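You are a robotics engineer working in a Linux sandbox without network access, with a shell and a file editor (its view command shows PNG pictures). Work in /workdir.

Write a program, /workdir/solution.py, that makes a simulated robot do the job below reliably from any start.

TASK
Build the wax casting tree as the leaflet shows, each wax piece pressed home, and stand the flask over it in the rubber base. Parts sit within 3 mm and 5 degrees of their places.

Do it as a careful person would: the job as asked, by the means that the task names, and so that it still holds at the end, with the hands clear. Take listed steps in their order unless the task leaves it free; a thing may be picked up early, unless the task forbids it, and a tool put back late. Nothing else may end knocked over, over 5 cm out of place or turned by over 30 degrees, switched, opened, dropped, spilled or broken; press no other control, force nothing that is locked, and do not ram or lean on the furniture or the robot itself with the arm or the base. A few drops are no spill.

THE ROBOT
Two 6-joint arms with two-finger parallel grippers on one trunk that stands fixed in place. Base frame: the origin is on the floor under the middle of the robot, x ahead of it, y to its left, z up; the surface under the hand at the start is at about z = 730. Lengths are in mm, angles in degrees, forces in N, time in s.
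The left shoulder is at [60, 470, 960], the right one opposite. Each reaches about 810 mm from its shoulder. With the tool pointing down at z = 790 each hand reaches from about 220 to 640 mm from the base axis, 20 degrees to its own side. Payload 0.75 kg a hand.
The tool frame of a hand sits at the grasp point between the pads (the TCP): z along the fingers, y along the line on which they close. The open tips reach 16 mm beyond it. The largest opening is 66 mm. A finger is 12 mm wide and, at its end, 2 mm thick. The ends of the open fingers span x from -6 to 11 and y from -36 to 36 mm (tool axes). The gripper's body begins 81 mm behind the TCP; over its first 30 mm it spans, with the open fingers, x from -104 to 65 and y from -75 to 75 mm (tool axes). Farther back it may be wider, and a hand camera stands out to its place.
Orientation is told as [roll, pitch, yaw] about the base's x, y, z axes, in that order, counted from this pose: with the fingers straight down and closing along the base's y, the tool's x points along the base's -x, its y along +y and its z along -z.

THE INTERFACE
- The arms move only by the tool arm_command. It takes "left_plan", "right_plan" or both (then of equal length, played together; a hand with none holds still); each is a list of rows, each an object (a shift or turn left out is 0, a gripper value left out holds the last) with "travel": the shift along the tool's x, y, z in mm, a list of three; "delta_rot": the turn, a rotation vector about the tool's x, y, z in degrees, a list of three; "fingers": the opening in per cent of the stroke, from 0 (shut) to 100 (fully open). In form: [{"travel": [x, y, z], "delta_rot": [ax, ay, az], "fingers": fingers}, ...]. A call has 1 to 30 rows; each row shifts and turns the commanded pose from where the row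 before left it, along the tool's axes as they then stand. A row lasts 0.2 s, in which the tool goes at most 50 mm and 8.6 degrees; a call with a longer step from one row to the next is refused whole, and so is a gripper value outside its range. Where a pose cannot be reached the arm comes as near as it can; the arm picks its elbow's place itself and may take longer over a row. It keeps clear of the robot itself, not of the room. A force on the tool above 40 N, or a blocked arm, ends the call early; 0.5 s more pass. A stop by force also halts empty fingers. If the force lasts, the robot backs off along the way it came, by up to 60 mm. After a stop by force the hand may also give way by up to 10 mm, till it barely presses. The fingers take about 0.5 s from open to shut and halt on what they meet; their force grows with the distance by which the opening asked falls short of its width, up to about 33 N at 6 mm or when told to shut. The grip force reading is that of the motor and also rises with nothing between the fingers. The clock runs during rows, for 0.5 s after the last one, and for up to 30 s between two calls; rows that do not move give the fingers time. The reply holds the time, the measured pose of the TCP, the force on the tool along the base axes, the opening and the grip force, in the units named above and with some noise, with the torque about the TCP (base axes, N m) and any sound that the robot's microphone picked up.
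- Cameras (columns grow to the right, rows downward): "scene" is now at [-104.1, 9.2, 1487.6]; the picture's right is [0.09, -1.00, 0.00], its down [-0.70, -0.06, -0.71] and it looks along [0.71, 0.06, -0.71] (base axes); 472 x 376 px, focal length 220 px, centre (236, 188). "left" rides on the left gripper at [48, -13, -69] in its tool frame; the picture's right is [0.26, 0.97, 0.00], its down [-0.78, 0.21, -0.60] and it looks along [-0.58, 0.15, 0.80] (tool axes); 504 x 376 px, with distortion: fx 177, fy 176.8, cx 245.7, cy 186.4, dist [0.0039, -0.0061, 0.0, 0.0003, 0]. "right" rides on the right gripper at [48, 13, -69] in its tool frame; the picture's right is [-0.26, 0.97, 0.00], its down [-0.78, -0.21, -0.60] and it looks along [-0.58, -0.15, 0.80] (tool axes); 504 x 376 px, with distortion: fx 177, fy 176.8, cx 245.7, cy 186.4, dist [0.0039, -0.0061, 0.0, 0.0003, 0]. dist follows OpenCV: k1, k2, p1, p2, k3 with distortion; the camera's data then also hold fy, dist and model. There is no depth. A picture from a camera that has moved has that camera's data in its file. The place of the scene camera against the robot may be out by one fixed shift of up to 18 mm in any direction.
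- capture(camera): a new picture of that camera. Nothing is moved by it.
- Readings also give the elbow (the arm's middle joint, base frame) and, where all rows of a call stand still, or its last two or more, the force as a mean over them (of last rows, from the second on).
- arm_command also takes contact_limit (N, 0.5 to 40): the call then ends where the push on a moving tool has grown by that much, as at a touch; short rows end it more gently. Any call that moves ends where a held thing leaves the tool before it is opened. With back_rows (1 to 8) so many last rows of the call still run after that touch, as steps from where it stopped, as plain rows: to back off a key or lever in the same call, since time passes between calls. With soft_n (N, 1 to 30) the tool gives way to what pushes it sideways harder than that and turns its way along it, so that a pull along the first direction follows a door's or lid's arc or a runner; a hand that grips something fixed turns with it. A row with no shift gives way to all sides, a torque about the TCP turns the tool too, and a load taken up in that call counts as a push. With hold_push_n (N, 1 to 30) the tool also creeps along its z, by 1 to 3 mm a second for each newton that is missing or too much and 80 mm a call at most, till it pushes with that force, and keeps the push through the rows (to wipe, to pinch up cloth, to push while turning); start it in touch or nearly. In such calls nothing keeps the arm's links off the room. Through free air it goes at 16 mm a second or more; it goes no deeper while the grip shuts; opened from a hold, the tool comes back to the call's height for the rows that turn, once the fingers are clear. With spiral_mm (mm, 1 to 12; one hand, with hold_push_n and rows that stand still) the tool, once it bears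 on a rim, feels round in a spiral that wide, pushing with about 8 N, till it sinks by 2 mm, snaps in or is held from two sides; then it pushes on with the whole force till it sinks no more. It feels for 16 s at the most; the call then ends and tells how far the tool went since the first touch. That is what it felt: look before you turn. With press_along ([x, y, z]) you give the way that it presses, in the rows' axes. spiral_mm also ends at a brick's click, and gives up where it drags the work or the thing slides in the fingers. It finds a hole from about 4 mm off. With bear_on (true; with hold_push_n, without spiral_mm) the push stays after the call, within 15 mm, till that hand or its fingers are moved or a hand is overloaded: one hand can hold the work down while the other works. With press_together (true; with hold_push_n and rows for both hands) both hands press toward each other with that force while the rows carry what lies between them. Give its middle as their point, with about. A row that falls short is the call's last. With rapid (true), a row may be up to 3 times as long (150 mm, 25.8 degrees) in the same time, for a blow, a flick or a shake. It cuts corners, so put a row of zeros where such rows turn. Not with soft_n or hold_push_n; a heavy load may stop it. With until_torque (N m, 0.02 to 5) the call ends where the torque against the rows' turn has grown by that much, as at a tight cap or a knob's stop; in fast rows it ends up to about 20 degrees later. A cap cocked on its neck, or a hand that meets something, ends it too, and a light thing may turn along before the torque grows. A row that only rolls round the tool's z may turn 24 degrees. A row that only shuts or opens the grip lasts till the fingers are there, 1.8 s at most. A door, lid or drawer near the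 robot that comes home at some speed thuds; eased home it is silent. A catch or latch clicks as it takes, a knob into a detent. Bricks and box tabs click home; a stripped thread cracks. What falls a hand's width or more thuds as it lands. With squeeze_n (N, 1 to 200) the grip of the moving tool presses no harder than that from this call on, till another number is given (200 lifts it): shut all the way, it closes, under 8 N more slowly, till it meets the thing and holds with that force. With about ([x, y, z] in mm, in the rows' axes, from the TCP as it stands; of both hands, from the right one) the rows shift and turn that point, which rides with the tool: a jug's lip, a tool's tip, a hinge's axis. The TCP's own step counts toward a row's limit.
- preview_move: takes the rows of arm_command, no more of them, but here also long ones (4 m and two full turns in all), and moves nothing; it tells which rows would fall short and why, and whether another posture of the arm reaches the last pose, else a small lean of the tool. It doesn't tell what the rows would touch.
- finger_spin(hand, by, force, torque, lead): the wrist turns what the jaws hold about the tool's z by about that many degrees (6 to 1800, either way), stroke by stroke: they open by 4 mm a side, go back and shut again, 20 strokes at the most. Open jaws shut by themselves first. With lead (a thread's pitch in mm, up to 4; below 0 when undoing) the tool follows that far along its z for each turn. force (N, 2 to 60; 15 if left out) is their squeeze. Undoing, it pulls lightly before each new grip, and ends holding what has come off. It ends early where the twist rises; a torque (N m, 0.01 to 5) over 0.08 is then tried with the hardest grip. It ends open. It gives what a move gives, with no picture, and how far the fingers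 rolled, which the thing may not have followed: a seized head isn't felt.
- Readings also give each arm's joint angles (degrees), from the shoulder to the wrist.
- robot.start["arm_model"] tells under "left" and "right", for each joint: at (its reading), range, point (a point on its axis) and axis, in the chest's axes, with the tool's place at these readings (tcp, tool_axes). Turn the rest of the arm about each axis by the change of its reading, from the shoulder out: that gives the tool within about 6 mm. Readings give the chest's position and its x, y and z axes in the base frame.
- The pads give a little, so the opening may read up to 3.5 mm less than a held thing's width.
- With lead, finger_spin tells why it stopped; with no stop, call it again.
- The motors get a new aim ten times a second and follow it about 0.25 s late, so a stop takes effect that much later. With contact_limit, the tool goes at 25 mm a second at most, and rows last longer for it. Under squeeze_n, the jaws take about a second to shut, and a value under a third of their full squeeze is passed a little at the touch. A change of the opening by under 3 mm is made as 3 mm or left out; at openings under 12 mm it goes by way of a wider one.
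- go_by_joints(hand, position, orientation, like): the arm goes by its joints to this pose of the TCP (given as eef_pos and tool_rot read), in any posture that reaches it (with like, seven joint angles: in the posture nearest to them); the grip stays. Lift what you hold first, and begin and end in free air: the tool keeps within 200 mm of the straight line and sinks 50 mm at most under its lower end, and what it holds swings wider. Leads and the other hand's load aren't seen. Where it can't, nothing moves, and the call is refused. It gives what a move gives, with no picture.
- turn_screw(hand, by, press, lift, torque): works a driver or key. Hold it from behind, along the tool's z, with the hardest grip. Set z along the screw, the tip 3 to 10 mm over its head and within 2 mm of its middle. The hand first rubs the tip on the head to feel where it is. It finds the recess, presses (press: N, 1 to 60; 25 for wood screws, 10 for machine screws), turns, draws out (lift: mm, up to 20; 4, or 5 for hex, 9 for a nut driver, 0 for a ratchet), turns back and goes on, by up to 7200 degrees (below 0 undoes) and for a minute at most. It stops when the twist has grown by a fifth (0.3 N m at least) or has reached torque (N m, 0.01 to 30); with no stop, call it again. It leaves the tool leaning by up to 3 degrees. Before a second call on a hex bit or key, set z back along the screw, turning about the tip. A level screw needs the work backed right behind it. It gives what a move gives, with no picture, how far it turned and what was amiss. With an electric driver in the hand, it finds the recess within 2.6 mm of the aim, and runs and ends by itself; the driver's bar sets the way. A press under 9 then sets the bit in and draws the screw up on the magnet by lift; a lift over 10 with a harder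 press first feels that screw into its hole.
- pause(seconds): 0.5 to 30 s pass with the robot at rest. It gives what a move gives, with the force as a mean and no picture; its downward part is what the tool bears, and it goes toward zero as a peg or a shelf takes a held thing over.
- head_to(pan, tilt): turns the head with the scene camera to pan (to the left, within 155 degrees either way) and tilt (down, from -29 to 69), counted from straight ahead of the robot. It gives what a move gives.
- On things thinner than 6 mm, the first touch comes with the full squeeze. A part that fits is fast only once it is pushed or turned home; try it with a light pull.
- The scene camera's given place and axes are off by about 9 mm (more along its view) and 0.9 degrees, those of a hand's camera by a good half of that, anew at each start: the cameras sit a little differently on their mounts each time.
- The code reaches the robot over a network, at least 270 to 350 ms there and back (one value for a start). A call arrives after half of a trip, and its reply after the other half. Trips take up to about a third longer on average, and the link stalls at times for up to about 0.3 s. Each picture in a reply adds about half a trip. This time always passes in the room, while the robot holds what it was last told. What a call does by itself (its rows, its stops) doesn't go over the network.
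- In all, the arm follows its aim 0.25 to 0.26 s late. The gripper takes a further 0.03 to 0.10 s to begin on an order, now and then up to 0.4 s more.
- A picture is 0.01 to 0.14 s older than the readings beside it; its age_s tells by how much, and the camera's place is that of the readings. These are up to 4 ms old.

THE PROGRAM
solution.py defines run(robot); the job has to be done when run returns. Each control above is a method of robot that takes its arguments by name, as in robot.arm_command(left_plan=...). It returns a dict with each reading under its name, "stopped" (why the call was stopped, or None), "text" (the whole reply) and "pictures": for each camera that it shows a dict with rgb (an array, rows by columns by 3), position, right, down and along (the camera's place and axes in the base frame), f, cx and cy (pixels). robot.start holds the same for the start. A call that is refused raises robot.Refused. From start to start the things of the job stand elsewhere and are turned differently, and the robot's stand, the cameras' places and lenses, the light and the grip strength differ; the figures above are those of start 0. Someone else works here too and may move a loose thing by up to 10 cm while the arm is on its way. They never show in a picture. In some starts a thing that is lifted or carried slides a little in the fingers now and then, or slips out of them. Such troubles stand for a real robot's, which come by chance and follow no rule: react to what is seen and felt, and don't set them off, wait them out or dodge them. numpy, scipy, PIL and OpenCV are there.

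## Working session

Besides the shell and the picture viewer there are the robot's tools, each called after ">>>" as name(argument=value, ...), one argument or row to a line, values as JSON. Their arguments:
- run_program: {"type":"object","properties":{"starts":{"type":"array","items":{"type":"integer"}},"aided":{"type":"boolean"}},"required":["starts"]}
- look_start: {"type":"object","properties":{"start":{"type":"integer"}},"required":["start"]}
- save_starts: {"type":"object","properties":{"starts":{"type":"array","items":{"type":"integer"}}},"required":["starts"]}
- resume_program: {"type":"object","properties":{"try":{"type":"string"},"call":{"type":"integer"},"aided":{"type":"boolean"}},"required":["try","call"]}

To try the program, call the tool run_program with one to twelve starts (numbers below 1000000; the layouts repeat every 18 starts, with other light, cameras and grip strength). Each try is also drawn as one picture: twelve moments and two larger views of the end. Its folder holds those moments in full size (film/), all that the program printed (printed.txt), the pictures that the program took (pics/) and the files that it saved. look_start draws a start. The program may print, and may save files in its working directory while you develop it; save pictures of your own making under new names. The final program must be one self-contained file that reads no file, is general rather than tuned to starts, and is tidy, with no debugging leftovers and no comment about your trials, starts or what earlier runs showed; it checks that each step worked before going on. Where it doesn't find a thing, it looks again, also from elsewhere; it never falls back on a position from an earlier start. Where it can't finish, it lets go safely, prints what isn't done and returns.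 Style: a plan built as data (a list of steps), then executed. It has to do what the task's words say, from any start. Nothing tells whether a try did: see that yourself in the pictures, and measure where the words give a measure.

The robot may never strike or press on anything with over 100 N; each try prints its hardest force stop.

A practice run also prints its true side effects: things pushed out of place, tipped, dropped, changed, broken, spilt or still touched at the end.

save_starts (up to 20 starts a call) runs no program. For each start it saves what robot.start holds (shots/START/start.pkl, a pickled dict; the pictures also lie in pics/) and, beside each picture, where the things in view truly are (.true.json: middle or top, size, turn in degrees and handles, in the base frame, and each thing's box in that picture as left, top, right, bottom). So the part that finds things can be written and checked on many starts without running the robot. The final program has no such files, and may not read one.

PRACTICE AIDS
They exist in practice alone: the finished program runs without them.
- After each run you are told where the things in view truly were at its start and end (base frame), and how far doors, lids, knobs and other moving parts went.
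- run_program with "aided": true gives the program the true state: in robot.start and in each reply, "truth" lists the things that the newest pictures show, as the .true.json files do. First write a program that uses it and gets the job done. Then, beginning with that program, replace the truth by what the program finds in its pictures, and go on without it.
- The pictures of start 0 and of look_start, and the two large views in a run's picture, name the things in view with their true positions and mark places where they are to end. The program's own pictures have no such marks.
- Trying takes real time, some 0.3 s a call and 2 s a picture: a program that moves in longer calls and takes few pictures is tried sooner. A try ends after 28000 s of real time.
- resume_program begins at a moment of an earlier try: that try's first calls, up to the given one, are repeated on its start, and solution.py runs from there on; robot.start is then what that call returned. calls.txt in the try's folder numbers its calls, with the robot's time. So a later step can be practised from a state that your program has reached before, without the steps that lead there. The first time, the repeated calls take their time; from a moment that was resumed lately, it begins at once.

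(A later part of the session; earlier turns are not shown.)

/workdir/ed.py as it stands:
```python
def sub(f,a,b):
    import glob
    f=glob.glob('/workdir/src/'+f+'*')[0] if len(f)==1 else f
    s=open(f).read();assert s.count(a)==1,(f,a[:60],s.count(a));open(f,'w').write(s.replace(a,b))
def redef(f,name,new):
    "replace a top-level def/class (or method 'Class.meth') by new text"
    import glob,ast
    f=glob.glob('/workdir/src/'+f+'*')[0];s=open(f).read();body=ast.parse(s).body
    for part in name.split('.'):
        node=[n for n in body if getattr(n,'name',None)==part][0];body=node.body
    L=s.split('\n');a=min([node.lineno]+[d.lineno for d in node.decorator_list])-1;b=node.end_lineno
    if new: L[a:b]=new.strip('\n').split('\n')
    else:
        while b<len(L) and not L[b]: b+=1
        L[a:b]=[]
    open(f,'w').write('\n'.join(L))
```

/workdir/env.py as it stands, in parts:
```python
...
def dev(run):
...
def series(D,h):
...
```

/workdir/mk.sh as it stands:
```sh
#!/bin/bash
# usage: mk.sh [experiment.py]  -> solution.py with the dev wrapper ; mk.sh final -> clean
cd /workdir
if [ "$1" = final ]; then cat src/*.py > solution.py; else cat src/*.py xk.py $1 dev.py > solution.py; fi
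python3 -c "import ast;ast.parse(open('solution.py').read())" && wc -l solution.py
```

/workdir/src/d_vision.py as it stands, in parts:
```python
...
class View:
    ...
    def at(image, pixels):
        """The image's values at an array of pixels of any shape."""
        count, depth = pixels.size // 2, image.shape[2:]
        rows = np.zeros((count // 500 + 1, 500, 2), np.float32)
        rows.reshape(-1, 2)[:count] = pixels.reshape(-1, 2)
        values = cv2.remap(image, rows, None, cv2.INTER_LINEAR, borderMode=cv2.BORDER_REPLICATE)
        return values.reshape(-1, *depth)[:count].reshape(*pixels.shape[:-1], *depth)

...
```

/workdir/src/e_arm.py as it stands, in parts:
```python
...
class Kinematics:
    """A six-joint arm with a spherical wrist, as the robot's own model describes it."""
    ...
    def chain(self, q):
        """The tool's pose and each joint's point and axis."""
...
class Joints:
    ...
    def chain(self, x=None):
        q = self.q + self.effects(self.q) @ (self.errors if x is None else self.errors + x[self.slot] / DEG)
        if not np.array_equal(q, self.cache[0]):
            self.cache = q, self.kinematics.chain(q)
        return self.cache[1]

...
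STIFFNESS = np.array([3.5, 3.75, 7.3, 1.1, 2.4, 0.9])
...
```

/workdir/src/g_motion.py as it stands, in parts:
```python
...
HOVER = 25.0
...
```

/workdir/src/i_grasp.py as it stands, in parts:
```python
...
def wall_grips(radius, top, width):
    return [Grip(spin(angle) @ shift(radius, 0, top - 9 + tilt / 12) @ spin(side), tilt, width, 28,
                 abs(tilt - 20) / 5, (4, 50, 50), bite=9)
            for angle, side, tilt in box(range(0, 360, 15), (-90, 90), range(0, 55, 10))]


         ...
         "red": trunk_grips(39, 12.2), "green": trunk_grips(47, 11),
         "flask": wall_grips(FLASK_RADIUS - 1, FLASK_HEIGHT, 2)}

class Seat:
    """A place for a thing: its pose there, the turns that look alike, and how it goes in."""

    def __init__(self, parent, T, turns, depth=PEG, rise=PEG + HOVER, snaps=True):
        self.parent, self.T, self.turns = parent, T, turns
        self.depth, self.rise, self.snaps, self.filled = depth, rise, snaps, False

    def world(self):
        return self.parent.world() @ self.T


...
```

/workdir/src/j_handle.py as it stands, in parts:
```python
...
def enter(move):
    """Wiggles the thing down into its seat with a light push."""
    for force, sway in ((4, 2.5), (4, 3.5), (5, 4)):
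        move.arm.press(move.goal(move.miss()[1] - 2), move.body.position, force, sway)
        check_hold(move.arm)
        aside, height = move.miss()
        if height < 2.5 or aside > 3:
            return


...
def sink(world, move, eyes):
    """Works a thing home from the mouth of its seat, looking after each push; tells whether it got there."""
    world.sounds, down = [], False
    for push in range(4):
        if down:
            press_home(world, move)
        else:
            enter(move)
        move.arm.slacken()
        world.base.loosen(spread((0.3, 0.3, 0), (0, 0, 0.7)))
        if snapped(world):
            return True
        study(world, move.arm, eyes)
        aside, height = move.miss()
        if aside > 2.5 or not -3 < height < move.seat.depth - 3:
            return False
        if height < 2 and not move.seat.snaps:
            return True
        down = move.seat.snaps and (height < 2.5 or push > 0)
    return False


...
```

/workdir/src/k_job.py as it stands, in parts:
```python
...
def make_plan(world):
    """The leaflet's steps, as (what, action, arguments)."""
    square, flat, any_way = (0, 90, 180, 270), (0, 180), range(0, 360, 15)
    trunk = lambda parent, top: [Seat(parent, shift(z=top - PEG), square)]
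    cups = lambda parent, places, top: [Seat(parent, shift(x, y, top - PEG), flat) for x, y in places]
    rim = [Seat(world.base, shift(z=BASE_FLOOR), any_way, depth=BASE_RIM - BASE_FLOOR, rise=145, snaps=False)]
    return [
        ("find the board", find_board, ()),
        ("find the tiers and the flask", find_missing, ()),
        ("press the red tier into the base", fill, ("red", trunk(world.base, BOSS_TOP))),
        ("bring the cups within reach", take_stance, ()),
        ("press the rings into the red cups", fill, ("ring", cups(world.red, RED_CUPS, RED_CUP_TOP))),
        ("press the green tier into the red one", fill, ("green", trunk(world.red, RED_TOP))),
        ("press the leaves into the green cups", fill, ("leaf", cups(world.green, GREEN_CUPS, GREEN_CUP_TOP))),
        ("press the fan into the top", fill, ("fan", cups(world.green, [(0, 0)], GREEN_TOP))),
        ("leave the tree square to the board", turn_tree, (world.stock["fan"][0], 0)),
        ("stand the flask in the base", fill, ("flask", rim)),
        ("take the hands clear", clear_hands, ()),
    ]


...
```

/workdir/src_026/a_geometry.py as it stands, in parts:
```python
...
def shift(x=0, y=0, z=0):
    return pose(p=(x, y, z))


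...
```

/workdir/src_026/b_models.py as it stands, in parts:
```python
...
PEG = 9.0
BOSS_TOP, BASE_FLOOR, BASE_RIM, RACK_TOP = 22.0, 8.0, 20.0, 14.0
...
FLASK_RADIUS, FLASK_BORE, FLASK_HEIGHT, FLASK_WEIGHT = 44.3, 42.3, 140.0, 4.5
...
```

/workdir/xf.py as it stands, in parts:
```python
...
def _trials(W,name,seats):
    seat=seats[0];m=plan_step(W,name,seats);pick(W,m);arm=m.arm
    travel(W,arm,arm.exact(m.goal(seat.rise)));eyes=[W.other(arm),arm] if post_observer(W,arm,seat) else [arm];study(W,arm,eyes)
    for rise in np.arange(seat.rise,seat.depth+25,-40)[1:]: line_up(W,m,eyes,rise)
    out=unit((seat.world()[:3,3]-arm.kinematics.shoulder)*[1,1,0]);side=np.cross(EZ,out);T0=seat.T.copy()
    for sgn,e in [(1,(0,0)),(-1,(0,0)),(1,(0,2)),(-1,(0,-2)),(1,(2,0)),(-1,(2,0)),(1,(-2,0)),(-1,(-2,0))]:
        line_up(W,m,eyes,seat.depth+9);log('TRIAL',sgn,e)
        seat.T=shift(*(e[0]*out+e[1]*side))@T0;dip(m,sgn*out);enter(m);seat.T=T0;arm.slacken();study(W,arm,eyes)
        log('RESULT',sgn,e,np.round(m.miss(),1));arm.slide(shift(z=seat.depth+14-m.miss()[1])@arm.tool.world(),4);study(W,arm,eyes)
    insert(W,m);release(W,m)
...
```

```bash
cd /workdir && cat env.py | head -30; python3 - <<'EOF'
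from env import *
d=dev('027_start24')
for i,(n,k,o) in enumerate(d['log']):
    if i>=34: print(i,n,o.get('right_finger_gap'),o.get('right_grasp_force'),o.get('right_force'))
EOF
grep -h -A8 "PICK.*flask" runs/02[3-7]*/trace.txt | grep -E "PICK|shut" | cut -c1-120
```

```text
import glob,pickle,sys,time
exec(''.join(open(f).read() for f in sorted(glob.glob('/workdir/src/*.py'))))
from tools import up,save,grid,plot,rot,rd
np.set_printoptions(suppress=True,precision=2,linewidth=160)
def dev(run):
    path=(glob.glob(f'/workdir/runs/{run}/dev.pkl') or glob.glob(f'/workdir/runs/{run}*/dev.pkl'))[0];Z={};C={}
    class U(pickle.Unpickler):
        def persistent_load(s,i):
            if i not in C:
                if i//60 not in Z: Z[i//60]=np.load(path[:-7]+'rgb_%d.npz'%(i//60))
                C[i]=Z[i//60]['arr_%d'%(i%60)]
            return C[i]
    return U(open(path,'rb')).load()
def toolpose(r,h): return pose(Rotation.from_euler('xyz',r[h+'_tool_rot'],degrees=True).as_matrix()@TOOL_DOWN,r[h+'_eef_pos'])
def series(D,h):
    S=D['log'][0][2];K=Kinematics(S['arm_model'][h],np.array(S['chest position']));C=toolpose(S,h);out=[]
    for i,(n,k,r) in enumerate(D['log']):
        if n!='arm_command' or h+'_plan' not in k: continue
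        for row in k[h+'_plan']: C=C@twist(np.r_[row['travel'],np.radians(row['delta_rot'])])
        raw=np.array(r[h+'_joint angles'])[JOINTS];q=K.polish(raw,toolpose(r,h));c=K.polish(K.solve(C)[0],C)
        T,P,A=K.chain(q);tau=np.cross(A,T[:3,3]-P)@r[h+'_force']/1000+A@r[h+'_torque']
        if r['stopped']: C=toolpose(r,h)
        out.append(dict(i=i,t=r['time_s'],raw=raw,q=q,c=c,tau=tau,F=np.array(r[h+'_force']),p=T[:3,3]))
    return {k:np.array([o[k] for o in out]) for k in out[0]}
def series2(D,h):
    S=D['log'][0][2];K=Kinematics(S['arm_model'][h],np.array(S['chest position']));C=toolpose(S,h);out=[]
    for i,(n,k,r) in enumerate(D['log']):
        if h+'_eef_pos' not in r: continue
        for row in k.get(h+'_plan',[]): C=C@twist(np.r_[np.round(row.get('travel',[0]*3),1),np.radians(row.get('delta_rot',[0]*3))])
        raw=np.array(r[h+'_joint angles'])[JOINTS];q=K.polish(raw,toolpose(r,h));c=K.polish(K.solve(C)[0],C)
34 capture None None None
35 arm_command 28.0 0.1 [-7.9, -1.2, -1.1]
36 arm_command 28.0 0.0 [-5.3, -0.7, -2.9]
37 arm_command 3.8 32.9 [-2.9, -0.8, 1.1]
38 arm_command 27.8 0.2 [-0.8, 1.6, -2.5]
39 arm_command 27.8 0.0 [-3.6, -0.6, -0.2]
40 arm_command 27.8 0.1 [-1.5, 0.0, -0.3]
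[30 98s] PICK right flask at [  10.  -218.8   -1.2] tilt 20 askew 0 to [ 0.  0. 10.]  cpu 23
[37 121s] PICK right flask at [  10.3 -219.3   -2.3] tilt 20 askew 0 to [ 0.  0. 10.]  cpu 27
[43 142s] PICK right flask at [  10.1 -219.8   -1.7] tilt 20 askew 0 to [ 0.  0. 10.]  cpu 34
[49 165s] PICK right flask at [   9.7 -220.1   -1.6] tilt 20 askew 0 to [ 0.  0. 10.]  cpu 40
[55 187s] PICK right flask at [  10.3 -218.4   -1.9] tilt 20 askew 0 to [ 0.  0. 10.]  cpu 47
[61 212s] PICK right flask at [  10.  -219.2   -2.1] tilt 20 askew 0 to [ 0.  0. 10.]  cpu 54
[27 84s] PICK right flask at [  69.7 -280.5   -0.2] tilt 20 askew 0 to [ 0.  0. 10.]  cpu 17
[36 112s] PICK right flask at [  70.4 -280.2   -0.6] tilt 20 askew 0 to [ 0.  0. 10.]  cpu 23
[42 132s] PICK right flask at [  69.5 -280.     0.2] tilt 20 askew 0 to [ 0.  0. 10.]  cpu 28
[50 156s] PICK right flask at [  70.4 -280.4   -1.1] tilt 20 askew 0 to [ 0.  0. 10.]  cpu 35
[58 178s] PICK right flask at [  69.9 -280.6   -0.9] tilt 20 askew 0 to [ 0.  0. 10.]  cpu 42
[64 201s] PICK right flask at [  70.  -280.4   -0.5] tilt 20 askew 0 to [ 0.  0. 10.]  cpu 48
[355 1104s] PICK right flask at [  41.5 -157.6    0.5] tilt 20 askew 0 to [ 0.  0. 10.]  cpu 368
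[365 1144s]  shut: off [-0.7  0.5 -0.4  0.1  0.4 -0.1] gap 2.2 F [-1. -0. -0.]
[354 1090s] PICK right flask at [  -6.2 -176.9    0.3] tilt 20 askew 0 to [ 0.  0. 10.]  cpu 368
[363 1134s]  shut: off [ 0.2  0.2  0.7 -0.  -0.4  0.2] gap 2.9 F [2. 1. 0.]
[24 82s] PICK right flask at [   8.7 -221.2    0.1] tilt 20 askew 0 to [ 0.  0. 10.]  cpu 25
[32 114s]  shut: off [ 0.6  0.4  0.2 -0.7 -0.1  0. ] gap 2.9 F [-5. -1. -1.]
[25 83s] PICK right flask at [  68.4 -280.8   -0.5] tilt 20 askew 0 to [ 0.  0. 10.]  cpu 24
[34 112s]  shut: off [ 0.6 -0.1 -0.  -0.5  0.1  0.1] gap 2.7 F [-7. -1. -1.]
[489 1067s] PICK right flask at [-174.     8.7    0.3] tilt 20 askew 0 to [0. 0. 8.]    cpu 104
[496 1086s]  shut: off [ 0.2  0.7  0.4  0.2  0.1 -0.4] gap 2.3 F [3. 3. 1.]
[543 1251s] PICK right flask at [-158.1   18.7    0.3] tilt 20 askew 0 to [0. 0. 8.]    cpu 111
[554 1282s]  shut: off [ 0.5  0.6 -0.5 -0.4 -0.  -0.1] gap 2.0 F [4. 9. 6.]
[460 1023s] PICK right flask at [  -4.6 -198.8   -0.4] tilt 20 askew 0 to [0. 0. 8.]    cpu 128
[469 1049s]  shut: off [-0.   0.1  0.4  0.1 -0.2 -0.1] gap 2.4 F [-7. -2.  0.]
[810 1643s] PICK right flask at [-126.2   45.9    1. ] tilt 20 askew 0 to [0. 0. 8.]    cpu 241
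[819 1665s]  shut: off [ 0.4  0.1  0.2 -0.2  0.5 -0.4] gap 1.7 F [-4. -7. -0.]
[28 87s] PICK right flask at [  38.6 -280.     0.7] tilt 50 askew 0 to [0. 0. 8.]    cpu 18
[39 114s]  shut: off [ 0.4 -0.5  0.4 -0.4  0.4  0.4] gap 27.8 F [-1. -1. -0.]
[31 95s] PICK right flask at [  -4.9 -196.8   -3.4] tilt 20 askew 0 to [0. 0. 8.]    cpu 21
[39 116s]  shut: off [ 0.4 -0.2  0.5 -0.1  0.   0. ] gap 2.9 F [-4. -1. -0.]
```

```bash
cd /workdir && cat > e12.py <<'EOF'
from ed import *
sub('i','wall_grips(FLASK_RADIUS - 1, FLASK_HEIGHT, 2)','wall_grips(FLASK_RADIUS - 1, FLASK_HEIGHT, 2.8)')
sub('i','''    """A place for a thing: its pose there, the turns that look alike, and how it goes in."""

    def __init__(self, parent, T, turns, depth=PEG, rise=PEG + HOVER, snaps=True):
        self.parent, self.T, self.turns = parent, T, turns
''','''    """A place for a thing: its pose there, the turns that look alike, and how it goes in.

    depth: how far it sinks in. rise: the height it is brought in at. play: how far off it may seem once it is in.
    """

    def __init__(self, parent, T, turns, depth=PEG, rise=PEG + HOVER, play=2.5, snaps=True):
        self.parent, self.T, self.turns, self.play = parent, T, turns, play
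''')
sub('j','if height < 2.5 or aside > 3:','if height < 2.5 or aside > move.seat.play + 0.5:')
sub('j','if aside > 2.5 or not -3 < height < move.seat.depth - 3:','if aside > move.seat.play or not -3 < height < move.seat.depth - 3:')
sub('k','''    rim = [Seat(world.base, shift(z=BASE_FLOOR), any_way, depth=BASE_RIM - BASE_FLOOR, rise=145, snaps=False)]''','''    rim = [Seat(world.base, shift(z=BASE_FLOOR), any_way, BASE_RIM - BASE_FLOOR, rise=145, play=5, snaps=False)]''')
sub('xf.py','[(1,(0,0)),(-1,(0,0)),(1,(0,2)),(-1,(0,-2)),(1,(2,0)),(-1,(2,0)),(1,(-2,0)),(-1,(-2,0))]','[(1,(0,0)),(1,(0,2)),(1,(0,-2)),(1,(2,0)),(1,(-2,0))]')
EOF
python3 e12.py; ./mk.sh xf.py; cat show.py
```

```text
2197 solution.py
from env import *
def overlay(f,k=1,box=None,names=None,flip=True,gamma=.8):
    im=(255*(f['rgb']/255)**gamma).astype(np.uint8);im=cv2.resize(im,None,fx=k,fy=k,interpolation=cv2.INTER_CUBIC)
    for n,P,w in f['pts']:
        if names is not None and n not in names: continue
        for p,x in zip(P,w): cv2.circle(im,tuple(np.round(((p+.5)*k-.5)*8).astype(int).tolist()),4 if k<2 else 6,(0,255,255) if x>.4 else (255,0,255),-1,cv2.LINE_AA,3)
    if box is not None:
        im=np.pad(im,((600,600),(600,600),(0,0)));b=(np.array(box)*k+600).astype(int);im=im[b[1]:b[3],b[0]:b[2]]
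    im=rot(im) if flip and f['rgb'].shape[1]>480 else np.ascontiguousarray(im)
    cv2.putText(im,'%s %s %s'%(f['call'],f['note'],'' if f['ok'] else 'FAIL'),(4,14),0,.45,(255,255,255))
    return im
def around(f,name,k=3,r=60,**kw):
    P=[p for n,p,w in f['pts'] if n==name];c=max(P,key=len).mean(0) if P else np.array([246,215])
    return overlay(f,k,np.r_[c-r,c+r].round(),**kw)
def summary(f): return '%s %s ok=%d t=%.2f sur=%.0f '%(f['call'],f['note'],f['ok'],f['t'],f['sur'])+' '.join('%s:%.2f/%d'%s for s in f['sup'])
```

>>> run_program(
  starts=[24,33],
  aided=true,
)

```text
start 24: the program ran to its end; ended at 287 s after 107 calls; force stops 3, the hardest at 40 N; side effects: flask is still touched; picture: runs/028_start24/film.png
truly, at the start (base frame, mm): steel casting flask middle [609.0, -260.0, 809.0], turned -171.0 degrees; red wax tier middle [601.0, -111.0, 762.0], turned 17.0 degrees; green wax tier middle [442.0, 68.0, 766.0], turned 78.0 degrees; beeswax ring middle [460.0, 310.0, 762.0], turned -90.0 degrees; beeswax ring middle [460.0, 260.0, 762.0], turned -90.0 degrees; beeswax ring middle [460.0, 210.0, 762.0], turned -90.0 degrees; beeswax ring middle [460.0, 160.0, 762.0], turned -90.0 degrees; beeswax leaf middle [550.0, 310.0, 765.0], turned -90.0 degrees; beeswax leaf middle [550.0, 260.0, 765.0], turned -90.0 degrees; beeswax leaf middle [550.0, 210.0, 765.0], turned -90.0 degrees; beeswax leaf middle [550.0, 160.0, 765.0], turned -90.0 degrees; beeswax fan middle [640.0, 210.0, 764.0], turned -90.0 degrees; rubber sprue base middle [570.0, 20.0, 750.0], turned -90.0 degrees; casting kit board middle [550.0, 20.0, 741.0], turned -90.0 degrees
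truly, at the end (base frame, mm): steel casting flask middle [572.0, 21.0, 821.0], turned -89.0 degrees; red wax tier middle [601.0, -111.0, 762.0], turned 17.0 degrees; green wax tier middle [442.0, 68.0, 766.0], turned 78.0 degrees; beeswax ring middle [460.0, 310.0, 762.0], turned -90.0 degrees; beeswax ring middle [460.0, 260.0, 762.0], turned -90.0 degrees; beeswax ring middle [460.0, 210.0, 762.0], turned -90.0 degrees; beeswax ring middle [460.0, 160.0, 762.0], turned -90.0 degrees; beeswax leaf middle [550.0, 310.0, 765.0], turned -90.0 degrees; beeswax leaf middle [550.0, 260.0, 765.0], turned -90.0 degrees; beeswax leaf middle [550.0, 210.0, 765.0], turned -90.0 degrees; beeswax leaf middle [550.0, 160.0, 765.0], turned -90.0 degrees; beeswax fan middle [640.0, 210.0, 764.0], turned -90.0 degrees; rubber sprue base middle [570.0, 20.0, 750.0], turned -89.0 degrees; casting kit board middle [550.0, 20.0, 741.0], turned -90.0 degrees; striped cloth middle [565.0, 513.0, 757.0], its own corners [[664.0, 561.0, 748.0], [696.0, 516.0, 744.0], [475.0, 395.0, 730.0], [469.0, 564.0, 730.0]], 29% lying open; casting tree leaflet middle [831.0, 27.0, 863.0], turned -89.0 degrees
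Done: find the board.
Done: find the tiers and the flask.
Giving up: the right arm cannot reach. Not done: trials; take the hands clear.
  ! call 105 stopped in row 3 (right hand): the force on the tool passed its limit at 40 N (the readings are from after the stop); the commanded pose is now the measured one ['stopped in row 3 (right hand): the force on the tool passed its limit at 40 N (the readings are from after the stop); the commanded pose is now the measured one']
  ! call 106 stopped in row 5 (right hand): the force on the tool passed its limit at 40 N (the readings are from after the stop); the commanded pose is now the measured one ['stopped in row 5 (right hand): the force on the tool passed its limit at 40 N (the readings are from after the stop); the commanded pose is now the measured one']
  ! call 107 stopped in row 4 (right hand): the force on the tool passed its limit at 40 N (the readings are from after the stop); the commanded pose is now the measured one ['stopped in row 4 (right hand): the force on the tool passed its limit at 40 N (the readings are from after the stop); the commanded pose is now the measured one']

start 33: the program ran to its end; ended at 432 s after 174 calls; force stops 0; side effects: none; picture: runs/028_start33/film.png
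truly, at the start (base frame, mm): steel casting flask middle [337.0, -150.0, 809.0], turned -25.0 degrees; red wax tier middle [441.0, -370.0, 762.0], turned 153.0 degrees; green wax tier middle [577.0, -210.0, 766.0], turned 137.0 degrees; beeswax ring middle [360.0, 160.0, 762.0], turned -90.0 degrees; beeswax ring middle [360.0, 110.0, 762.0], turned -90.0 degrees; beeswax ring middle [360.0, 60.0, 762.0], turned -90.0 degrees; beeswax ring middle [360.0, 10.0, 762.0], turned -90.0 degrees; beeswax leaf middle [450.0, 160.0, 765.0], turned -90.0 degrees; beeswax leaf middle [450.0, 110.0, 765.0], turned -90.0 degrees; beeswax leaf middle [450.0, 60.0, 765.0], turned -90.0 degrees; beeswax leaf middle [450.0, 10.0, 765.0], turned -90.0 degrees; beeswax fan middle [540.0, 60.0, 764.0], turned -90.0 degrees; rubber sprue base middle [470.0, -130.0, 750.0], turned -90.0 degrees; casting kit board middle [450.0, -130.0, 741.0], turned -90.0 degrees; striped cloth middle [465.0, 363.0, 757.0], its own corners [[564.0, 411.0, 748.0], [596.0, 366.0, 744.0], [375.0, 245.0, 730.0], [369.0, 414.0, 730.0]], 29% lying open; casting tree leaflet middle [728.0, -130.0, 863.0], turned -90.0 degrees
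truly, at the end (base frame, mm): steel casting flask middle [472.0, -130.0, 817.0], turned -45.0 degrees; red wax tier middle [441.0, -370.0, 762.0], turned 153.0 degrees; green wax tier middle [577.0, -210.0, 766.0], turned 137.0 degrees; striped cloth middle [465.0, 363.0, 757.0], its own corners [[564.0, 411.0, 748.0], [596.0, 366.0, 744.0], [375.0, 245.0, 730.0], [369.0, 414.0, 730.0]], 29% lying open; cloth box middle [400.0, 715.0, 755.0], turned -90.0 degrees; cedar lid middle [647.0, 715.0, 748.0], turned -90.0 degrees; rubber sprue base middle [471.0, -130.0, 750.0], turned -90.0 degrees; casting kit board middle [450.0, -130.0, 741.0], turned -90.0 degrees
Done: find the board.
Done: find the tiers and the flask.
Done: trials.
Done: take the hands clear.
```

```bash
cd /workdir && tail -n +7 runs/028_start24/trace.txt | cut -c1-250; grep -E "inspect|PICK|held|dip|enter|RESULT|TROUBLE|released" runs/028_start33/trace.txt | cut -c1-260
```

```text
[28 85s] PICK right flask at [  38.6 -280.2    0.6] tilt 50 askew 0 to [0. 0. 8.]    cpu 19
[31 97s]   confirm flask sup 0.63/118 moved [ 0.3  0.2 -0.6 -0.   0.1 -0.1]
[33 101s]   confirm flask sup 0.49/231 moved [-0.   0.2 -0.5  0.1  0.1 -0. ]
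[35 104s]   confirm flask sup 0.54/325 moved [-0.1 -0.   0.2  0.   0.   0. ]
[38 110s]  shut: off [-0.4  0.5 -0.4 -0.2  0.2  0.4] gap 2.6 F [5. 4. 2.]
[40 114s]   study 1 sup 0.45/276 f1.00 at [280.2  36.7  14.9   0.7   0.1 -84.9] sd [0.93 0.52 0.57] slip [-0.7  0.4 -1.  -1.1 -0.3 -2.3]
[40 114s]  held: gap 2.6 slip [-0.7  0.4 -1.  -1.1 -0.3 -2.3] F [ 6.  4. -6.]
[42 127s]   observer True [-159.   83.   70.] own [-84. -48. 300.]
[44 127s]   study 11 sup 0.51/246 f1.00 at [ -2.5  -2.7 149.1  -0.2   1.   -0.3] sd [0.32 0.41 0.33] slip [-1.1  0.5 -1.  -0.2 -0.7 -2.7]
[47 134s]   study 11 sup 0.51/255 f1.00 at [ -1.8  -1.3 107.9  -0.3   0.6   0.1] sd [0.24 0.33 0.24] slip [-1.2  0.5 -1.   0.2 -0.6 -2.5]
[50 140s]   study 11 sup 0.53/246 f1.00 at [-2.9 -0.2 71.   0.1  0.6  0. ] sd [0.21 0.27 0.18] slip [-1.1  0.5 -1.1  0.4 -0.4 -2.5]
[53 147s]   study 11 sup 0.59/249 f1.00 at [-1.6  1.5 27.4  0.3  0.6  0.1] sd [0.19 0.26 0.16] slip [-0.9  0.6 -1.3  0.6 -0.5 -2. ]
[53 147s] TRIAL 1 (0, 0)
[57 163s]   dip [ 0.7  0.7 -0. ] (-1.6 1.5|27.4|1) (1.3 -1.6|23.7|-4) [-2.5 -2.4] (1.0 -1.8|15.2|1) [-2.4 -2.3] (-1.7 2.6|15.6|-4) [-2.5 -2.6] (-1.4 1.5|9.9|-6) [0.1 0.2]
[60 174s]   enter None 4~: (1.2 -0.3|8.6|-4) 4~: (-2.3 0.8|6.5|-0) 5~: (3.6 -1.8|2.1|-2) []
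[63 176s]   study 11 sup 0.63/209 f1.00 at [-0.7 -1.1  2.4 -0.5  1.7 -0. ] sd [0.19 0.27 0.16] slip [-1.   0.6 -1.6  1.2 -1.8 -1.5]
[63 176s] RESULT 1 (0, 0) [1.3 2.4]
[66 182s]   study 11 sup 0.65/204 f1.00 at [ 0.  -2.5  5.9 -0.6  1.7  0.5] sd [0.18 0.24 0.15] slip [-1.1  0.4 -1.7  0.6 -2.9 -0.9]
[69 188s]   study 11 sup 0.61/221 f1.00 at [-3.9 -0.3 26.1 -0.5  1.2 -0.1] sd [0.18 0.25 0.15] slip [-1.   0.5 -1.9  1.7 -3.1 -0.9]
[69 188s] TRIAL 1 (0, 2)
[73 204s]   dip [ 0.7  0.7 -0. ] (-2.4 1.1|26.1|-4) (1.0 0.3|25.0|-5) [-2.2 -2.2] (1.3 -0.6|15.7|1) [-2.2 -2.2] (-2.3 1.8|15.5|-4) [-2.4 -2.2] (-2.6 1.8|10.8|-6) [0.2 0.5]
[76 215s]   enter None 4~: (0.9 -0.9|11.3|-2) 4~: (-1.4 1.2|10.8|2) 5~: (0.1 0.0|14.4|-2) []
[79 217s]   study 11 sup 0.54/232 f1.00 at [-6.7  2.5 14.2  1.8  2.6  1. ] sd [0.17 0.23 0.15] slip [-1.3  0.5 -1.9  1.3 -5.4  0.2]
[79 217s] RESULT 1 (0, 2) [ 7.1 14.2]
[82 222s]   study 11 sup 0.55/224 f1.00 at [-5.5  1.1 16.2  1.3  2.5  0.5] sd [0.17 0.22 0.14] slip [-1.3  0.5 -1.9  1.3 -5.4  0.1]
[85 226s]   study 11 sup 0.62/227 f1.00 at [-2.   2.9 29.6  0.6  1.  -0.2] sd [0.18 0.24 0.15] slip [-1.3  0.5 -2.   1.5 -5.4  0.1]
[85 226s] TRIAL 1 (0, -2)
[89 243s]   dip [ 0.7  0.7 -0. ] (-3.4 1.5|29.6|-4) (0.4 1.0|25.6|-5) [-2.2 -1.9] (1.9 -1.6|13.6|-5) [-2.7 -2.3] (-3.1 3.6|18.7|-5) [-2.3 -2.1] (-3.2 2.4|10.2|-6) [0.4 0.7]
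[92 254s]   enter None 4~: (-0.5 -2.6|9.4|-2) 4~: (-4.1 1.0|10.0|3) 5~: (3.3 2.4|16.2|-3) []
[95 256s]   study 11 sup 0.62/224 f1.00 at [-2.7  8.7 17.9  2.1  2.7  0.4] sd [0.18 0.24 0.15] slip [-1.3  0.4 -2.1  0.8 -8.3  0.9]
[95 256s] RESULT 1 (0, -2) [ 9.2 17.9]
[98 261s]   study 11 sup 0.60/215 f1.00 at [-2.4  5.9 17.8  1.4  2.8  0.2] sd [0.17 0.22 0.14] slip [-1.4  0.4 -2.2  0.9 -8.2  1. ]
[101 266s]   study 11 sup 0.59/219 f1.00 at [-2.9  2.5 29.9  0.5  0.9 -0.1] sd [0.18 0.23 0.15] slip [-1.4  0.5 -2.2  0.9 -8.3  1.1]
[101 266s] TRIAL 1 (2, 0)
[103 276s]   TROUBLE the right arm cannot reach
[103 276s]   dip [ 0.7  0.7 -0. ] (-1.5 1.1|29.9|-5) (-1.1 -0.4|26.1|-6) [-2.5 -1.8] (-1.5 -1.5|17.3|-1) [-2.7 -1.9]
[103 276s]   TROUBLE the right arm cannot reach
[103 276s]   TROUBLE the right arm cannot reach
[107 287s]   TROUBLE the right arm finds no free way
[16 46s]  inspect flask [-109.    0.   70.] True [-108.     4.8    1.7    0.5   -0.2 -114.8] world [ 354.3 -128.   810.5] sup 0.62/185
[23 67s]  inspect green [118. -85.  13.] True [106.6 -79.   -1.    0.7  -0.1  47.4] world [ 570.5 -212.6  767.2] sup 0.74/281
[30 95s]  inspect red [ -20. -248.   13.] True [ -27.9 -237.8   -1.2    6.     3.9 -116.6] world [ 433.3 -372.1  762.6] sup 0.58/356
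[30 95s] PICK right flask at [-107.6    5.1    0.9] tilt 20 askew 0 to [0. 0. 8.]    cpu 19
[43 126s]  held: gap 3.2 slip [-0.1  0.1 -0.7  1.5 -0.4  0.3] F [-0. -2. -6.]
[60 171s]   dip [ 0.8  0.6 -0. ] (-2.5 2.9|23.9|2) (1.1 1.9|20.9|-6) [-0.1 -3.6] (0.9 -0.2|14.2|1) [-0.3 -3.5] (-3.8 0.5|14.2|-4) [-0.3 -3.2] (-4.6 0.5|11.7|-3) [0.5 0.7]
[63 182s]   enter None 4~: (0.5 -2.9|9.4|-1) 4~: (-1.3 0.5|7.3|-1) 5~: (-0.3 1.3|3.4|-5) []
[66 184s] RESULT 1 (0, 0) [2.3 3.9]
[76 209s]   dip [ 0.8  0.6 -0. ] (-3.8 4.1|26.0|-4) (0.1 2.0|21.1|-6) [-0.1 -3. ] (1.0 -1.1|13.2|-3) [-0.4 -3.5] (-4.0 -0.5|14.7|-5) [-0.2 -3.5] (-4.1 0.2|12.3|-3) [0.4 0.7]
[79 220s]   enter None 4~: (-1.7 0.6|11.5|1) 4~: (-1.8 1.8|11.6|-0) 5~: (-2.3 0.3|11.6|3) []
[82 222s] RESULT 1 (0, 2) [ 3.8 12.3]
[92 246s]   dip [ 0.8  0.6 -0. ] (-2.9 0.8|22.7|-5) (-0.0 1.6|21.7|-6) [ 0.  -3.3] (-1.0 1.1|14.3|1) [-0.2 -3.1] (-3.9 1.5|14.2|-6) [-0.1 -3.3] (-4.7 1.3|11.6|-4) [0.2 0.6]
[95 257s]   enter None 4~: (1.2 -3.1|9.9|-4) 4~: (-4.7 -0.0|9.9|3) 5~: (0.7 -3.2|9.3|-2) []
[98 259s] RESULT 1 (0, -2) [ 8.1 11. ]
[108 284s]   dip [ 0.8  0.6 -0. ] (-0.5 1.4|24.9|-6) (1.0 0.6|21.3|-7) [-0.2 -3.4] (0.4 -1.2|13.2|-0) [-0.4 -3.4] (-5.0 -1.0|14.3|-5) [-0.3 -3.3] (-4.8 -0.6|12.1|-2) [0.1 0.6]
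[111 295s]   enter None 4~: (0.8 -0.1|11.8|-7) 4~: (-2.4 -0.3|11.1|-0) 5~: (-2.5 -0.0|14.4|-5) []
[114 297s] RESULT 1 (2, 0) [ 9.3 14.6]
[124 320s]   dip [ 0.8  0.6 -0. ] (-4.4 0.6|24.7|-6) (1.8 0.7|20.5|-6) [-0.3 -3.5] (0.5 -1.3|14.6|2) [-0.3 -3.3] (-3.4 0.2|13.5|-4) [-0.3 -3.5] (-1.0 0.7|7.1|-5) [ 0.2 -0.2]
[126 328s]   enter None 4~: (0.4 0.5|2.8|-6) 4~: (-3.6 1.6|-0.1|-2) []
[129 329s] RESULT 1 (-2, 0) [1.9 0.4]
[163 401s]   dip [ 0.8  0.6 -0. ] (-0.3 -0.2|122.5|3) (-2.1 0.7|72.8|-9) (-0.9 0.2|70.5|1) (-1.4 1.2|48.8|-7) (-1.8 -0.0|48.7|-6) (-0.6 0.1|48.8|-5) (-3.4 1.5|25.8|2) (1.9 0.3|21.8|-7) [-0.4 -3.5] (1.7 1.1|12.2|-3) [-0.1 -3.7] (-2.9 0.8|14.2|-6) [-0.4 -3.6] (-
[165 409s]   enter None 4~: (4.6 -0.1|4.5|-2) 4~: (-0.2 0.3|0.3|-0) []
[172 420s]  released flask at [   0.7    0.2    0.3   -0.     0.1 -133.5] sup 0.66/180 base [ 0.   0.5  0.1  0.1  0.  -0.4]
```

View /workdir/runs/028_start24/film.png

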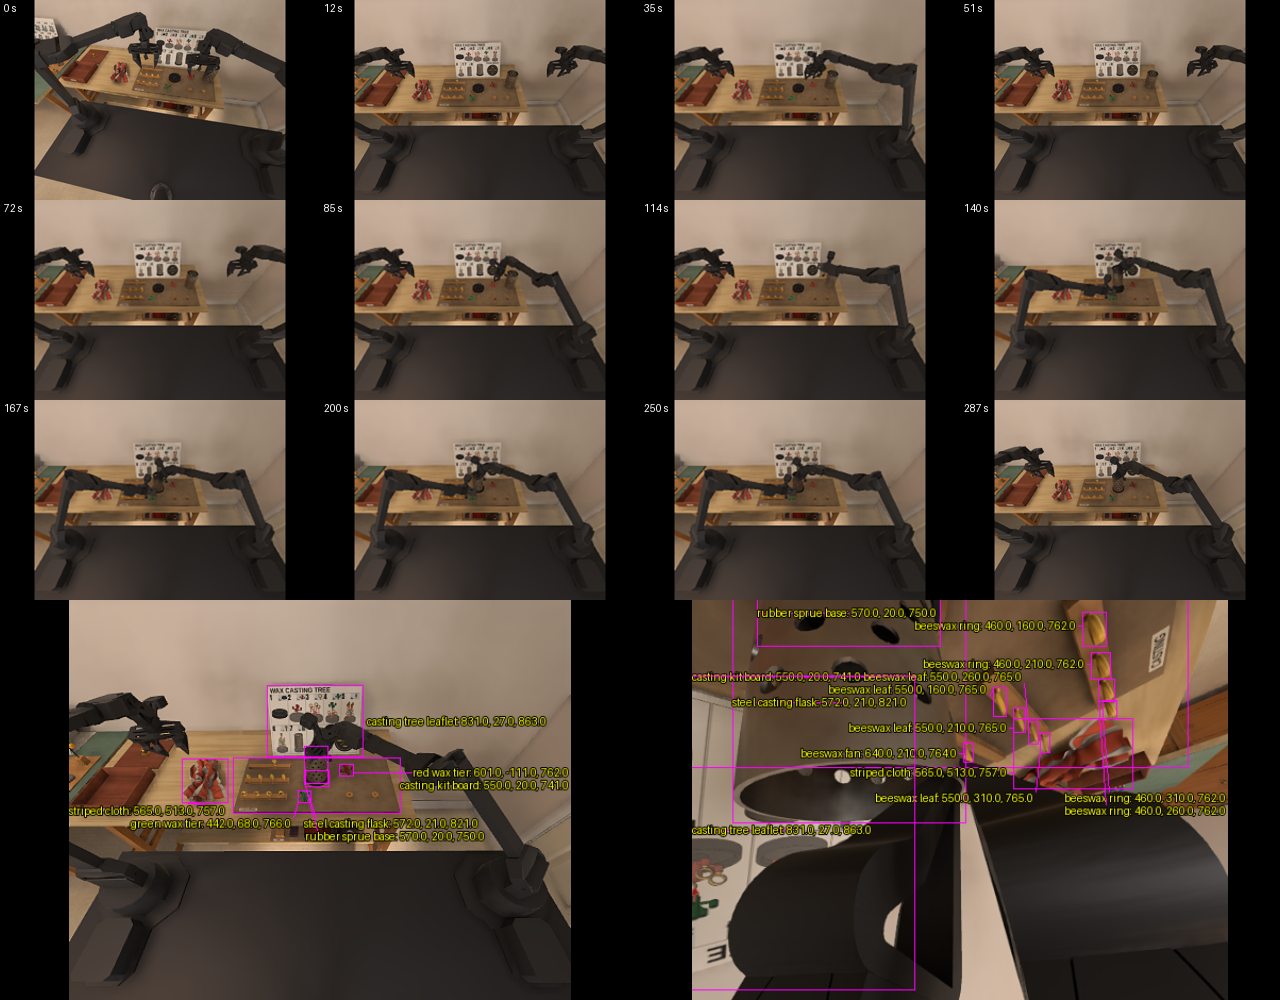

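```bash
cd /workdir && cat > t71.py <<'EOF'
from env import *
for run_,a,b in (('027_start38',40,110),('028_start33',43,95),('028_start24',39,75)):
    D=dev(run_);S=series(D,'right');st=D['log'][0][2];K=Kinematics(st['arm_model']['right'],np.array(st['chest position']))
    print(run_)
    prev=None
    for i,q,c,tau in zip(S['i'],S['q'],S['c'],S['tau']):
        if a<=i<=b and prev is not None:
            print(i,'dq',(q-prev).round(1),'c-q',(c-q).round(2),'tau/K',(-tau/STIFFNESS).round(2))
        prev=q
    T,P,A=K.chain(S['q'][np.searchsorted(S['i'],b)]);m=np.r_[{'38':(420,-30),'33':(470,-130),'24':(570,20)}[run_[-2:]],830]
    print('model droop',4.5*np.cross(A,m-P)[:,2]/1000/STIFFNESS,'q',S['q'][np.searchsorted(S['i'],b)])
EOF
python3 t71.py | awk 'NR<=26 || /run|start|model/ || (NR>38 && NR<56)'
```

```text
Traceback (most recent call last):
  File "/workdir/t71.py", line 3, in <module>
    D=dev(run_);S=series(D,'right');st=D['log'][0][2];K=Kinematics(st['arm_model']['right'],np.array(st['chest position']))
                  ~~~~~~^^^^^^^^^^^
  File "/workdir/env.py", line 19, in series
    for row in k[h+'_plan']: C=C@twist(np.r_[row['travel'],np.radians(row['delta_rot'])])
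                                                                      ~~~^^^^^^^^^^^^^
KeyError: 'delta_rot'
```

```bash
cd /workdir && sed -n 26,40p env.py | cut -c1-220; sed -i "s/np.r_\[row\['travel'\],np.radians(row\['delta_rot'\])\]/np.r_[np.round(row.get('travel',[0]*3),1),np.radians(row.get('delta_rot',[0]*3))]/" env.py; python3 t71.py | awk 'NR<=24 || /run|start|model/ || (NR>38 && NR<56)'
```

```text
    S=D['log'][0][2];K=Kinematics(S['arm_model'][h],np.array(S['chest position']));C=toolpose(S,h);out=[]
    for i,(n,k,r) in enumerate(D['log']):
        if h+'_eef_pos' not in r: continue
        for row in k.get(h+'_plan',[]): C=C@twist(np.r_[np.round(row.get('travel',[0]*3),1),np.radians(row.get('delta_rot',[0]*3))])
        raw=np.array(r[h+'_joint angles'])[JOINTS];q=K.polish(raw,toolpose(r,h));c=K.polish(K.solve(C)[0],C)
        T,P,A=K.chain(q);F=np.array(r.get(h+'_mean force',r[h+'_force']));M=np.array(r[h+'_torque']);Jv=np.cross(A,P[4]-P)/1000
        if r.get('stopped'): C=toolpose(r,h)
        out.append(dict(i=i,t=r['time_s'],raw=raw,q=q,c=c,tau=Jv@F+A@M,F=F,M=M,p=T[:3,3],Jv=Jv,A=A))
    return {k:np.array([o[k] for o in out]) for k in out[0]}
_x=open('/workdir/xk_old.py').read();exec(_x[_x.index('def _named'):_x.index('def spiral')])
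class Rb: pass
SURV={1:2444,3:2019,4:2149,10:1827,17:2026}
def survey(s): return unstash(Rb(),'survey_%d'%SURV[s])
027_start38
40 dq [-0.  -2.8 -1.5 -1.1  3.8  2.6] c-q [ 0.11 -0.32 -0.46 -0.35 -0.11 -0.04] tau/K [ 0.02 -0.67 -0.46  0.55 -0.39 -0.12]
42 dq [ 31.9  21.9 -59.6 -30.   19.5 106.7] c-q [ 0.11 -0.76  0.11 -0.37 -0.7  -0.2 ] tau/K [ 0.05 -1.5  -0.98 -0.28 -1.67 -0.12]
46 dq [ 0.2 -0.3  7.9 -1.1 -7.8  2. ] c-q [ 0.13 -2.62  0.81 -0.27 -0.98  0.09] tau/K [-0.08 -0.22  0.61 -0.16  1.76 -0.05]
49 dq [-0.1  0.   7.1 -0.  -7.6  0.9] c-q [-0.2   0.12  0.6  -0.05 -0.84 -0.1 ] tau/K [-0.16  0.23  0.15 -0.24  0.16 -0.03]
52 dq [-0.1  1.9  5.7 -0.9 -8.   1.1] c-q [-0.07  0.22  0.22 -0.23 -0.22 -0.11] tau/K [-0.07  0.19  0.13 -0.24  0.13 -0.07]
55 dq [-0.2  4.  -7.3  1.5  7.6 -1.8] c-q [-0.11  0.25 -0.59 -0.08 -0.16 -0.21] tau/K [-0.1  -1.13 -0.98 -0.42 -1.7  -0.03]
56 dq [ 0.1  0.3  0.8 -0.  -1.5  0.2] c-q [ 0.12  0.36 -0.06 -0.1  -0.09 -0.04] tau/K [-0.01  0.07  0.11 -0.2   0.18 -0.07]
57 dq [-0.1  1.3 -2.3  0.5  1.3 -0.5] c-q [-0.05  0.32 -0.53 -0.39 -0.1  -0.05] tau/K [-0.06 -1.03 -0.98 -0.35 -1.79 -0.1 ]
58 dq [ 0.4 -4.5  9.5 -1.8 -8.9  2.1] c-q [ 0.1  -2.39  0.54 -0.23 -0.62 -0.06] tau/K [-0.06 -0.43  0.51 -0.19  1.33 -0.13]
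59 dq [-0.2 -0.1  1.   0.5  0.2 -0. ] c-q [-0.02 -1.24 -0.23 -0.1  -0.12 -0.31] tau/K [-0.04 -0.8  -0.21 -0.24  0.04 -0.07]
60 dq [-0.   0.  -0.1  0.   0.1 -0. ] c-q [-0.04 -1.12 -0.13 -0.23 -0.5  -0.03] tau/K [-0.02 -1.07 -0.49 -0.32 -0.47 -0.08]
63 dq [-0.  -1.4 -1.8  0.5  3.  -0.6] c-q [-0.03 -0.98 -0.51 -0.24 -0.07 -0.01] tau/K [-0.13 -1.18 -0.59 -0.48 -0.62 -0.09]
66 dq [-0.   1.1 -2.1  0.   1.3 -0.1] c-q [ 0.19  0.24 -0.53 -0.43 -0.2  -0.2 ] tau/K [ 0.16 -1.04 -0.96 -0.15 -1.64 -0.06]
69 dq [ 0.2 -2.9  7.3 -1.4 -8.   2.2] c-q [ 0.21 -2.64  0.41 -0.42 -0.59 -0.19] tau/K [-0.11 -0.68  0.49 -0.13  1.36 -0.01]
70 dq [ 0.   0.1  0.7 -0.3 -1.  -0.3] c-q [ 0.19  0.22  0.29 -0.39 -0.55 -0.21] tau/K [ 0.08 -0.05 -0.   -0.18  0.01 -0.16]
71 dq [ 0.1 -0.5  1.8  0.1 -1.1  0.7] c-q [ 0.13 -2.59  0.36 -0.21 -0.37 -0.32] tau/K [-0.13 -0.64  0.43 -0.2   1.21 -0.12]
72 dq [-0.3  4.2 -8.1  1.5  7.9 -2.4] c-q [-0.12  0.21 -0.57 -0.23 -0.09 -0.19] tau/K [-0.02 -0.95 -0.93 -0.3  -1.58 -0.05]
73 dq [-0.2  1.  -0.6  0.   0.7  0.1] c-q [ 0.09 -0.12 -0.35 -0.42 -0.17  0.09] tau/K [ 0.11 -0.9  -0.67 -0.2  -1.   -0.07]
74 dq [ 0.1 -0.3  1.3 -0.1 -1.6  0.1] c-q [ 0.2  -0.9  -0.34 -0.37  0.03  0.15] tau/K [ 0.01 -0.87 -0.33 -0.23 -0.25 -0.06]
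75 dq [-0.   0.  -0.1 -0.  -0.1  0.2] c-q [ 0.1  -1.11 -0.06 -0.36 -0.41 -0.33] tau/K [ 0.12 -0.64 -0.11 -0.15  0.01 -0.1 ]
78 dq [ 0.  -1.6 -1.6  0.2  3.  -0.4] c-q [ 0.12 -0.91 -0.85 -0.25  0.19 -0.27] tau/K [-0.05 -0.88 -0.24 -0.27 -0.09 -0.08]
81 dq [ 0.   0.3 -0.6  0.1  0.5 -0.1] c-q [-0.04  0.32 -0.63 -0.41 -0.19  0.01] tau/K [ 0.04 -1.04 -0.95 -0.38 -1.6  -0.07]
84 dq [-0.   4.9 -8.4  0.8  7.6 -1. ] c-q [-0.05 -0.1  -0.04 -0.06 -0.48 -0.34] tau/K [-0.09 -1.08 -0.97 -0.4  -1.75 -0.01]
105 dq [ 0.2  0.3  0.1 -0.3 -1.   0.1] c-q [ 0.1   0.47  0.06 -0.13  0.04 -0.09] tau/K [ 0.1   0.3  -0.09 -0.15 -0.35 -0.09]
106 dq [-0.   0.  -0.2  0.   0.2 -0. ] c-q [ 0.06 -1.11 -0.2  -0.47 -0.64 -0.24] tau/K [ 0.14 -0.86 -0.41 -0.14 -0.54 -0.12]
109 dq [ 0.  -1.3 -2.7  0.1  3.9 -0.6] c-q [ 0.05 -1.3  -0.1  -0.13 -0.37 -0.26] tau/K [ 0.16 -0.57 -0.12 -0.07 -0.03 -0.08]
model droop [ 0.   -0.68 -0.21 -0.24 -0.1  -0.08] q [56.75 34.45 69.33 -4.9  57.17 16.53]
028_start33
44 dq [-10.4  15.  -50.5   2.1  37.2  -1. ] c-q [ 0.02 -0.54  0.   -0.54 -0.47 -0.16] tau/K [ 0.07 -0.85 -0.45 -0.46 -0.62 -0.09]
48 dq [-0.1 -0.6  9.1 -0.5 -8.5  2.1] c-q [ 0.   -2.68  0.6  -0.76 -0.45 -0.03] tau/K [-0.17 -0.2   0.61 -0.06  1.86 -0.08]
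51 dq [ 0.1  0.2  6.9 -0.7 -6.7  1.8] c-q [ 0.08 -0.07  0.64 -0.73 -0.69  0.15] tau/K [ 0.1  -0.16 -0.08 -0.1  -0.14 -0.05]
54 dq [-0.1  1.4  6.1 -1.1 -7.4  2.6] c-q [-0.06  0.29  0.06 -0.61 -0.25  0.1 ] tau/K [-0.16  0.19  0.14 -0.27  0.18 -0.12]
57 dq [-0.3  5.  -8.5  1.6  7.4 -2.4] c-q [-0.04 -0.16  0.05 -0.31 -0.34 -0.35] tau/K [ 0.33 -1.01 -0.89 -0.34 -1.58 -0.07]
58 dq [ 0.1  0.3  0.8  0.1 -1.1  0.4] c-q [ 0.12 -0.22  0.85 -0.49 -0.85 -0.21] tau/K [ 0.23 -0.05 -0.1  -0.05 -0.29 -0.12]
59 dq [-0.   0.6 -1.1 -0.   0.1 -0.3] c-q [-0.16  0.44 -0.88 -0.36  0.26 -0.57] tau/K [ 0.06 -1.06 -0.92 -0.7  -1.66 -0.05]
60 dq [ 0.6 -4.7  9.2 -2.2 -7.8  3.3] c-q [-0.13 -2.43  0.67 -0.39 -0.68 -0.13] tau/K [-0.29 -0.3   0.56 -0.06  1.51 -0.08]
61 dq [ 0.  -0.3  0.8  0.7 -0.1 -0.5] c-q [-0.47 -0.48 -0.08 -0.31  0.15 -0.02] tau/K [-0.09 -0.06  0.05 -0.09  0.27 -0.  ]
62 dq [-0.4  0.7 -0.8  0.   0.2  0.5] c-q [-0.02 -0.05  0.26 -0.8  -0.42 -0.02] tau/K [-0.06 -0.23 -0.26 -0.48 -0.45 -0.17]
63 dq [-0.  -0.3  1.3 -0.2 -1.3 -0.2] c-q [ 0.24 -0.97 -0.1  -0.59  0.11 -0.  ] tau/K [ 0.02 -0.69 -0.17 -0.31  0.07 -0.11]
64 dq [ 0.1 -0.1  0.1 -0.1 -0.4  0.1] c-q [-0.12 -1.17 -0.05 -0.62 -0.08 -0.19] tau/K [-0.39 -0.15  0.34 -0.36  0.84 -0.1 ]
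model droop [ 0.   -0.63 -0.19 -0.33 -0.02 -0.09] q [ 48.64  35.01  71.17 -15.74  59.55  56.87]
028_start24
model droop [ 0.   -0.85 -0.27  0.04 -0.25 -0.13] q [ 42.96  49.65  53.71  23.74  34.98 -31.54]
```

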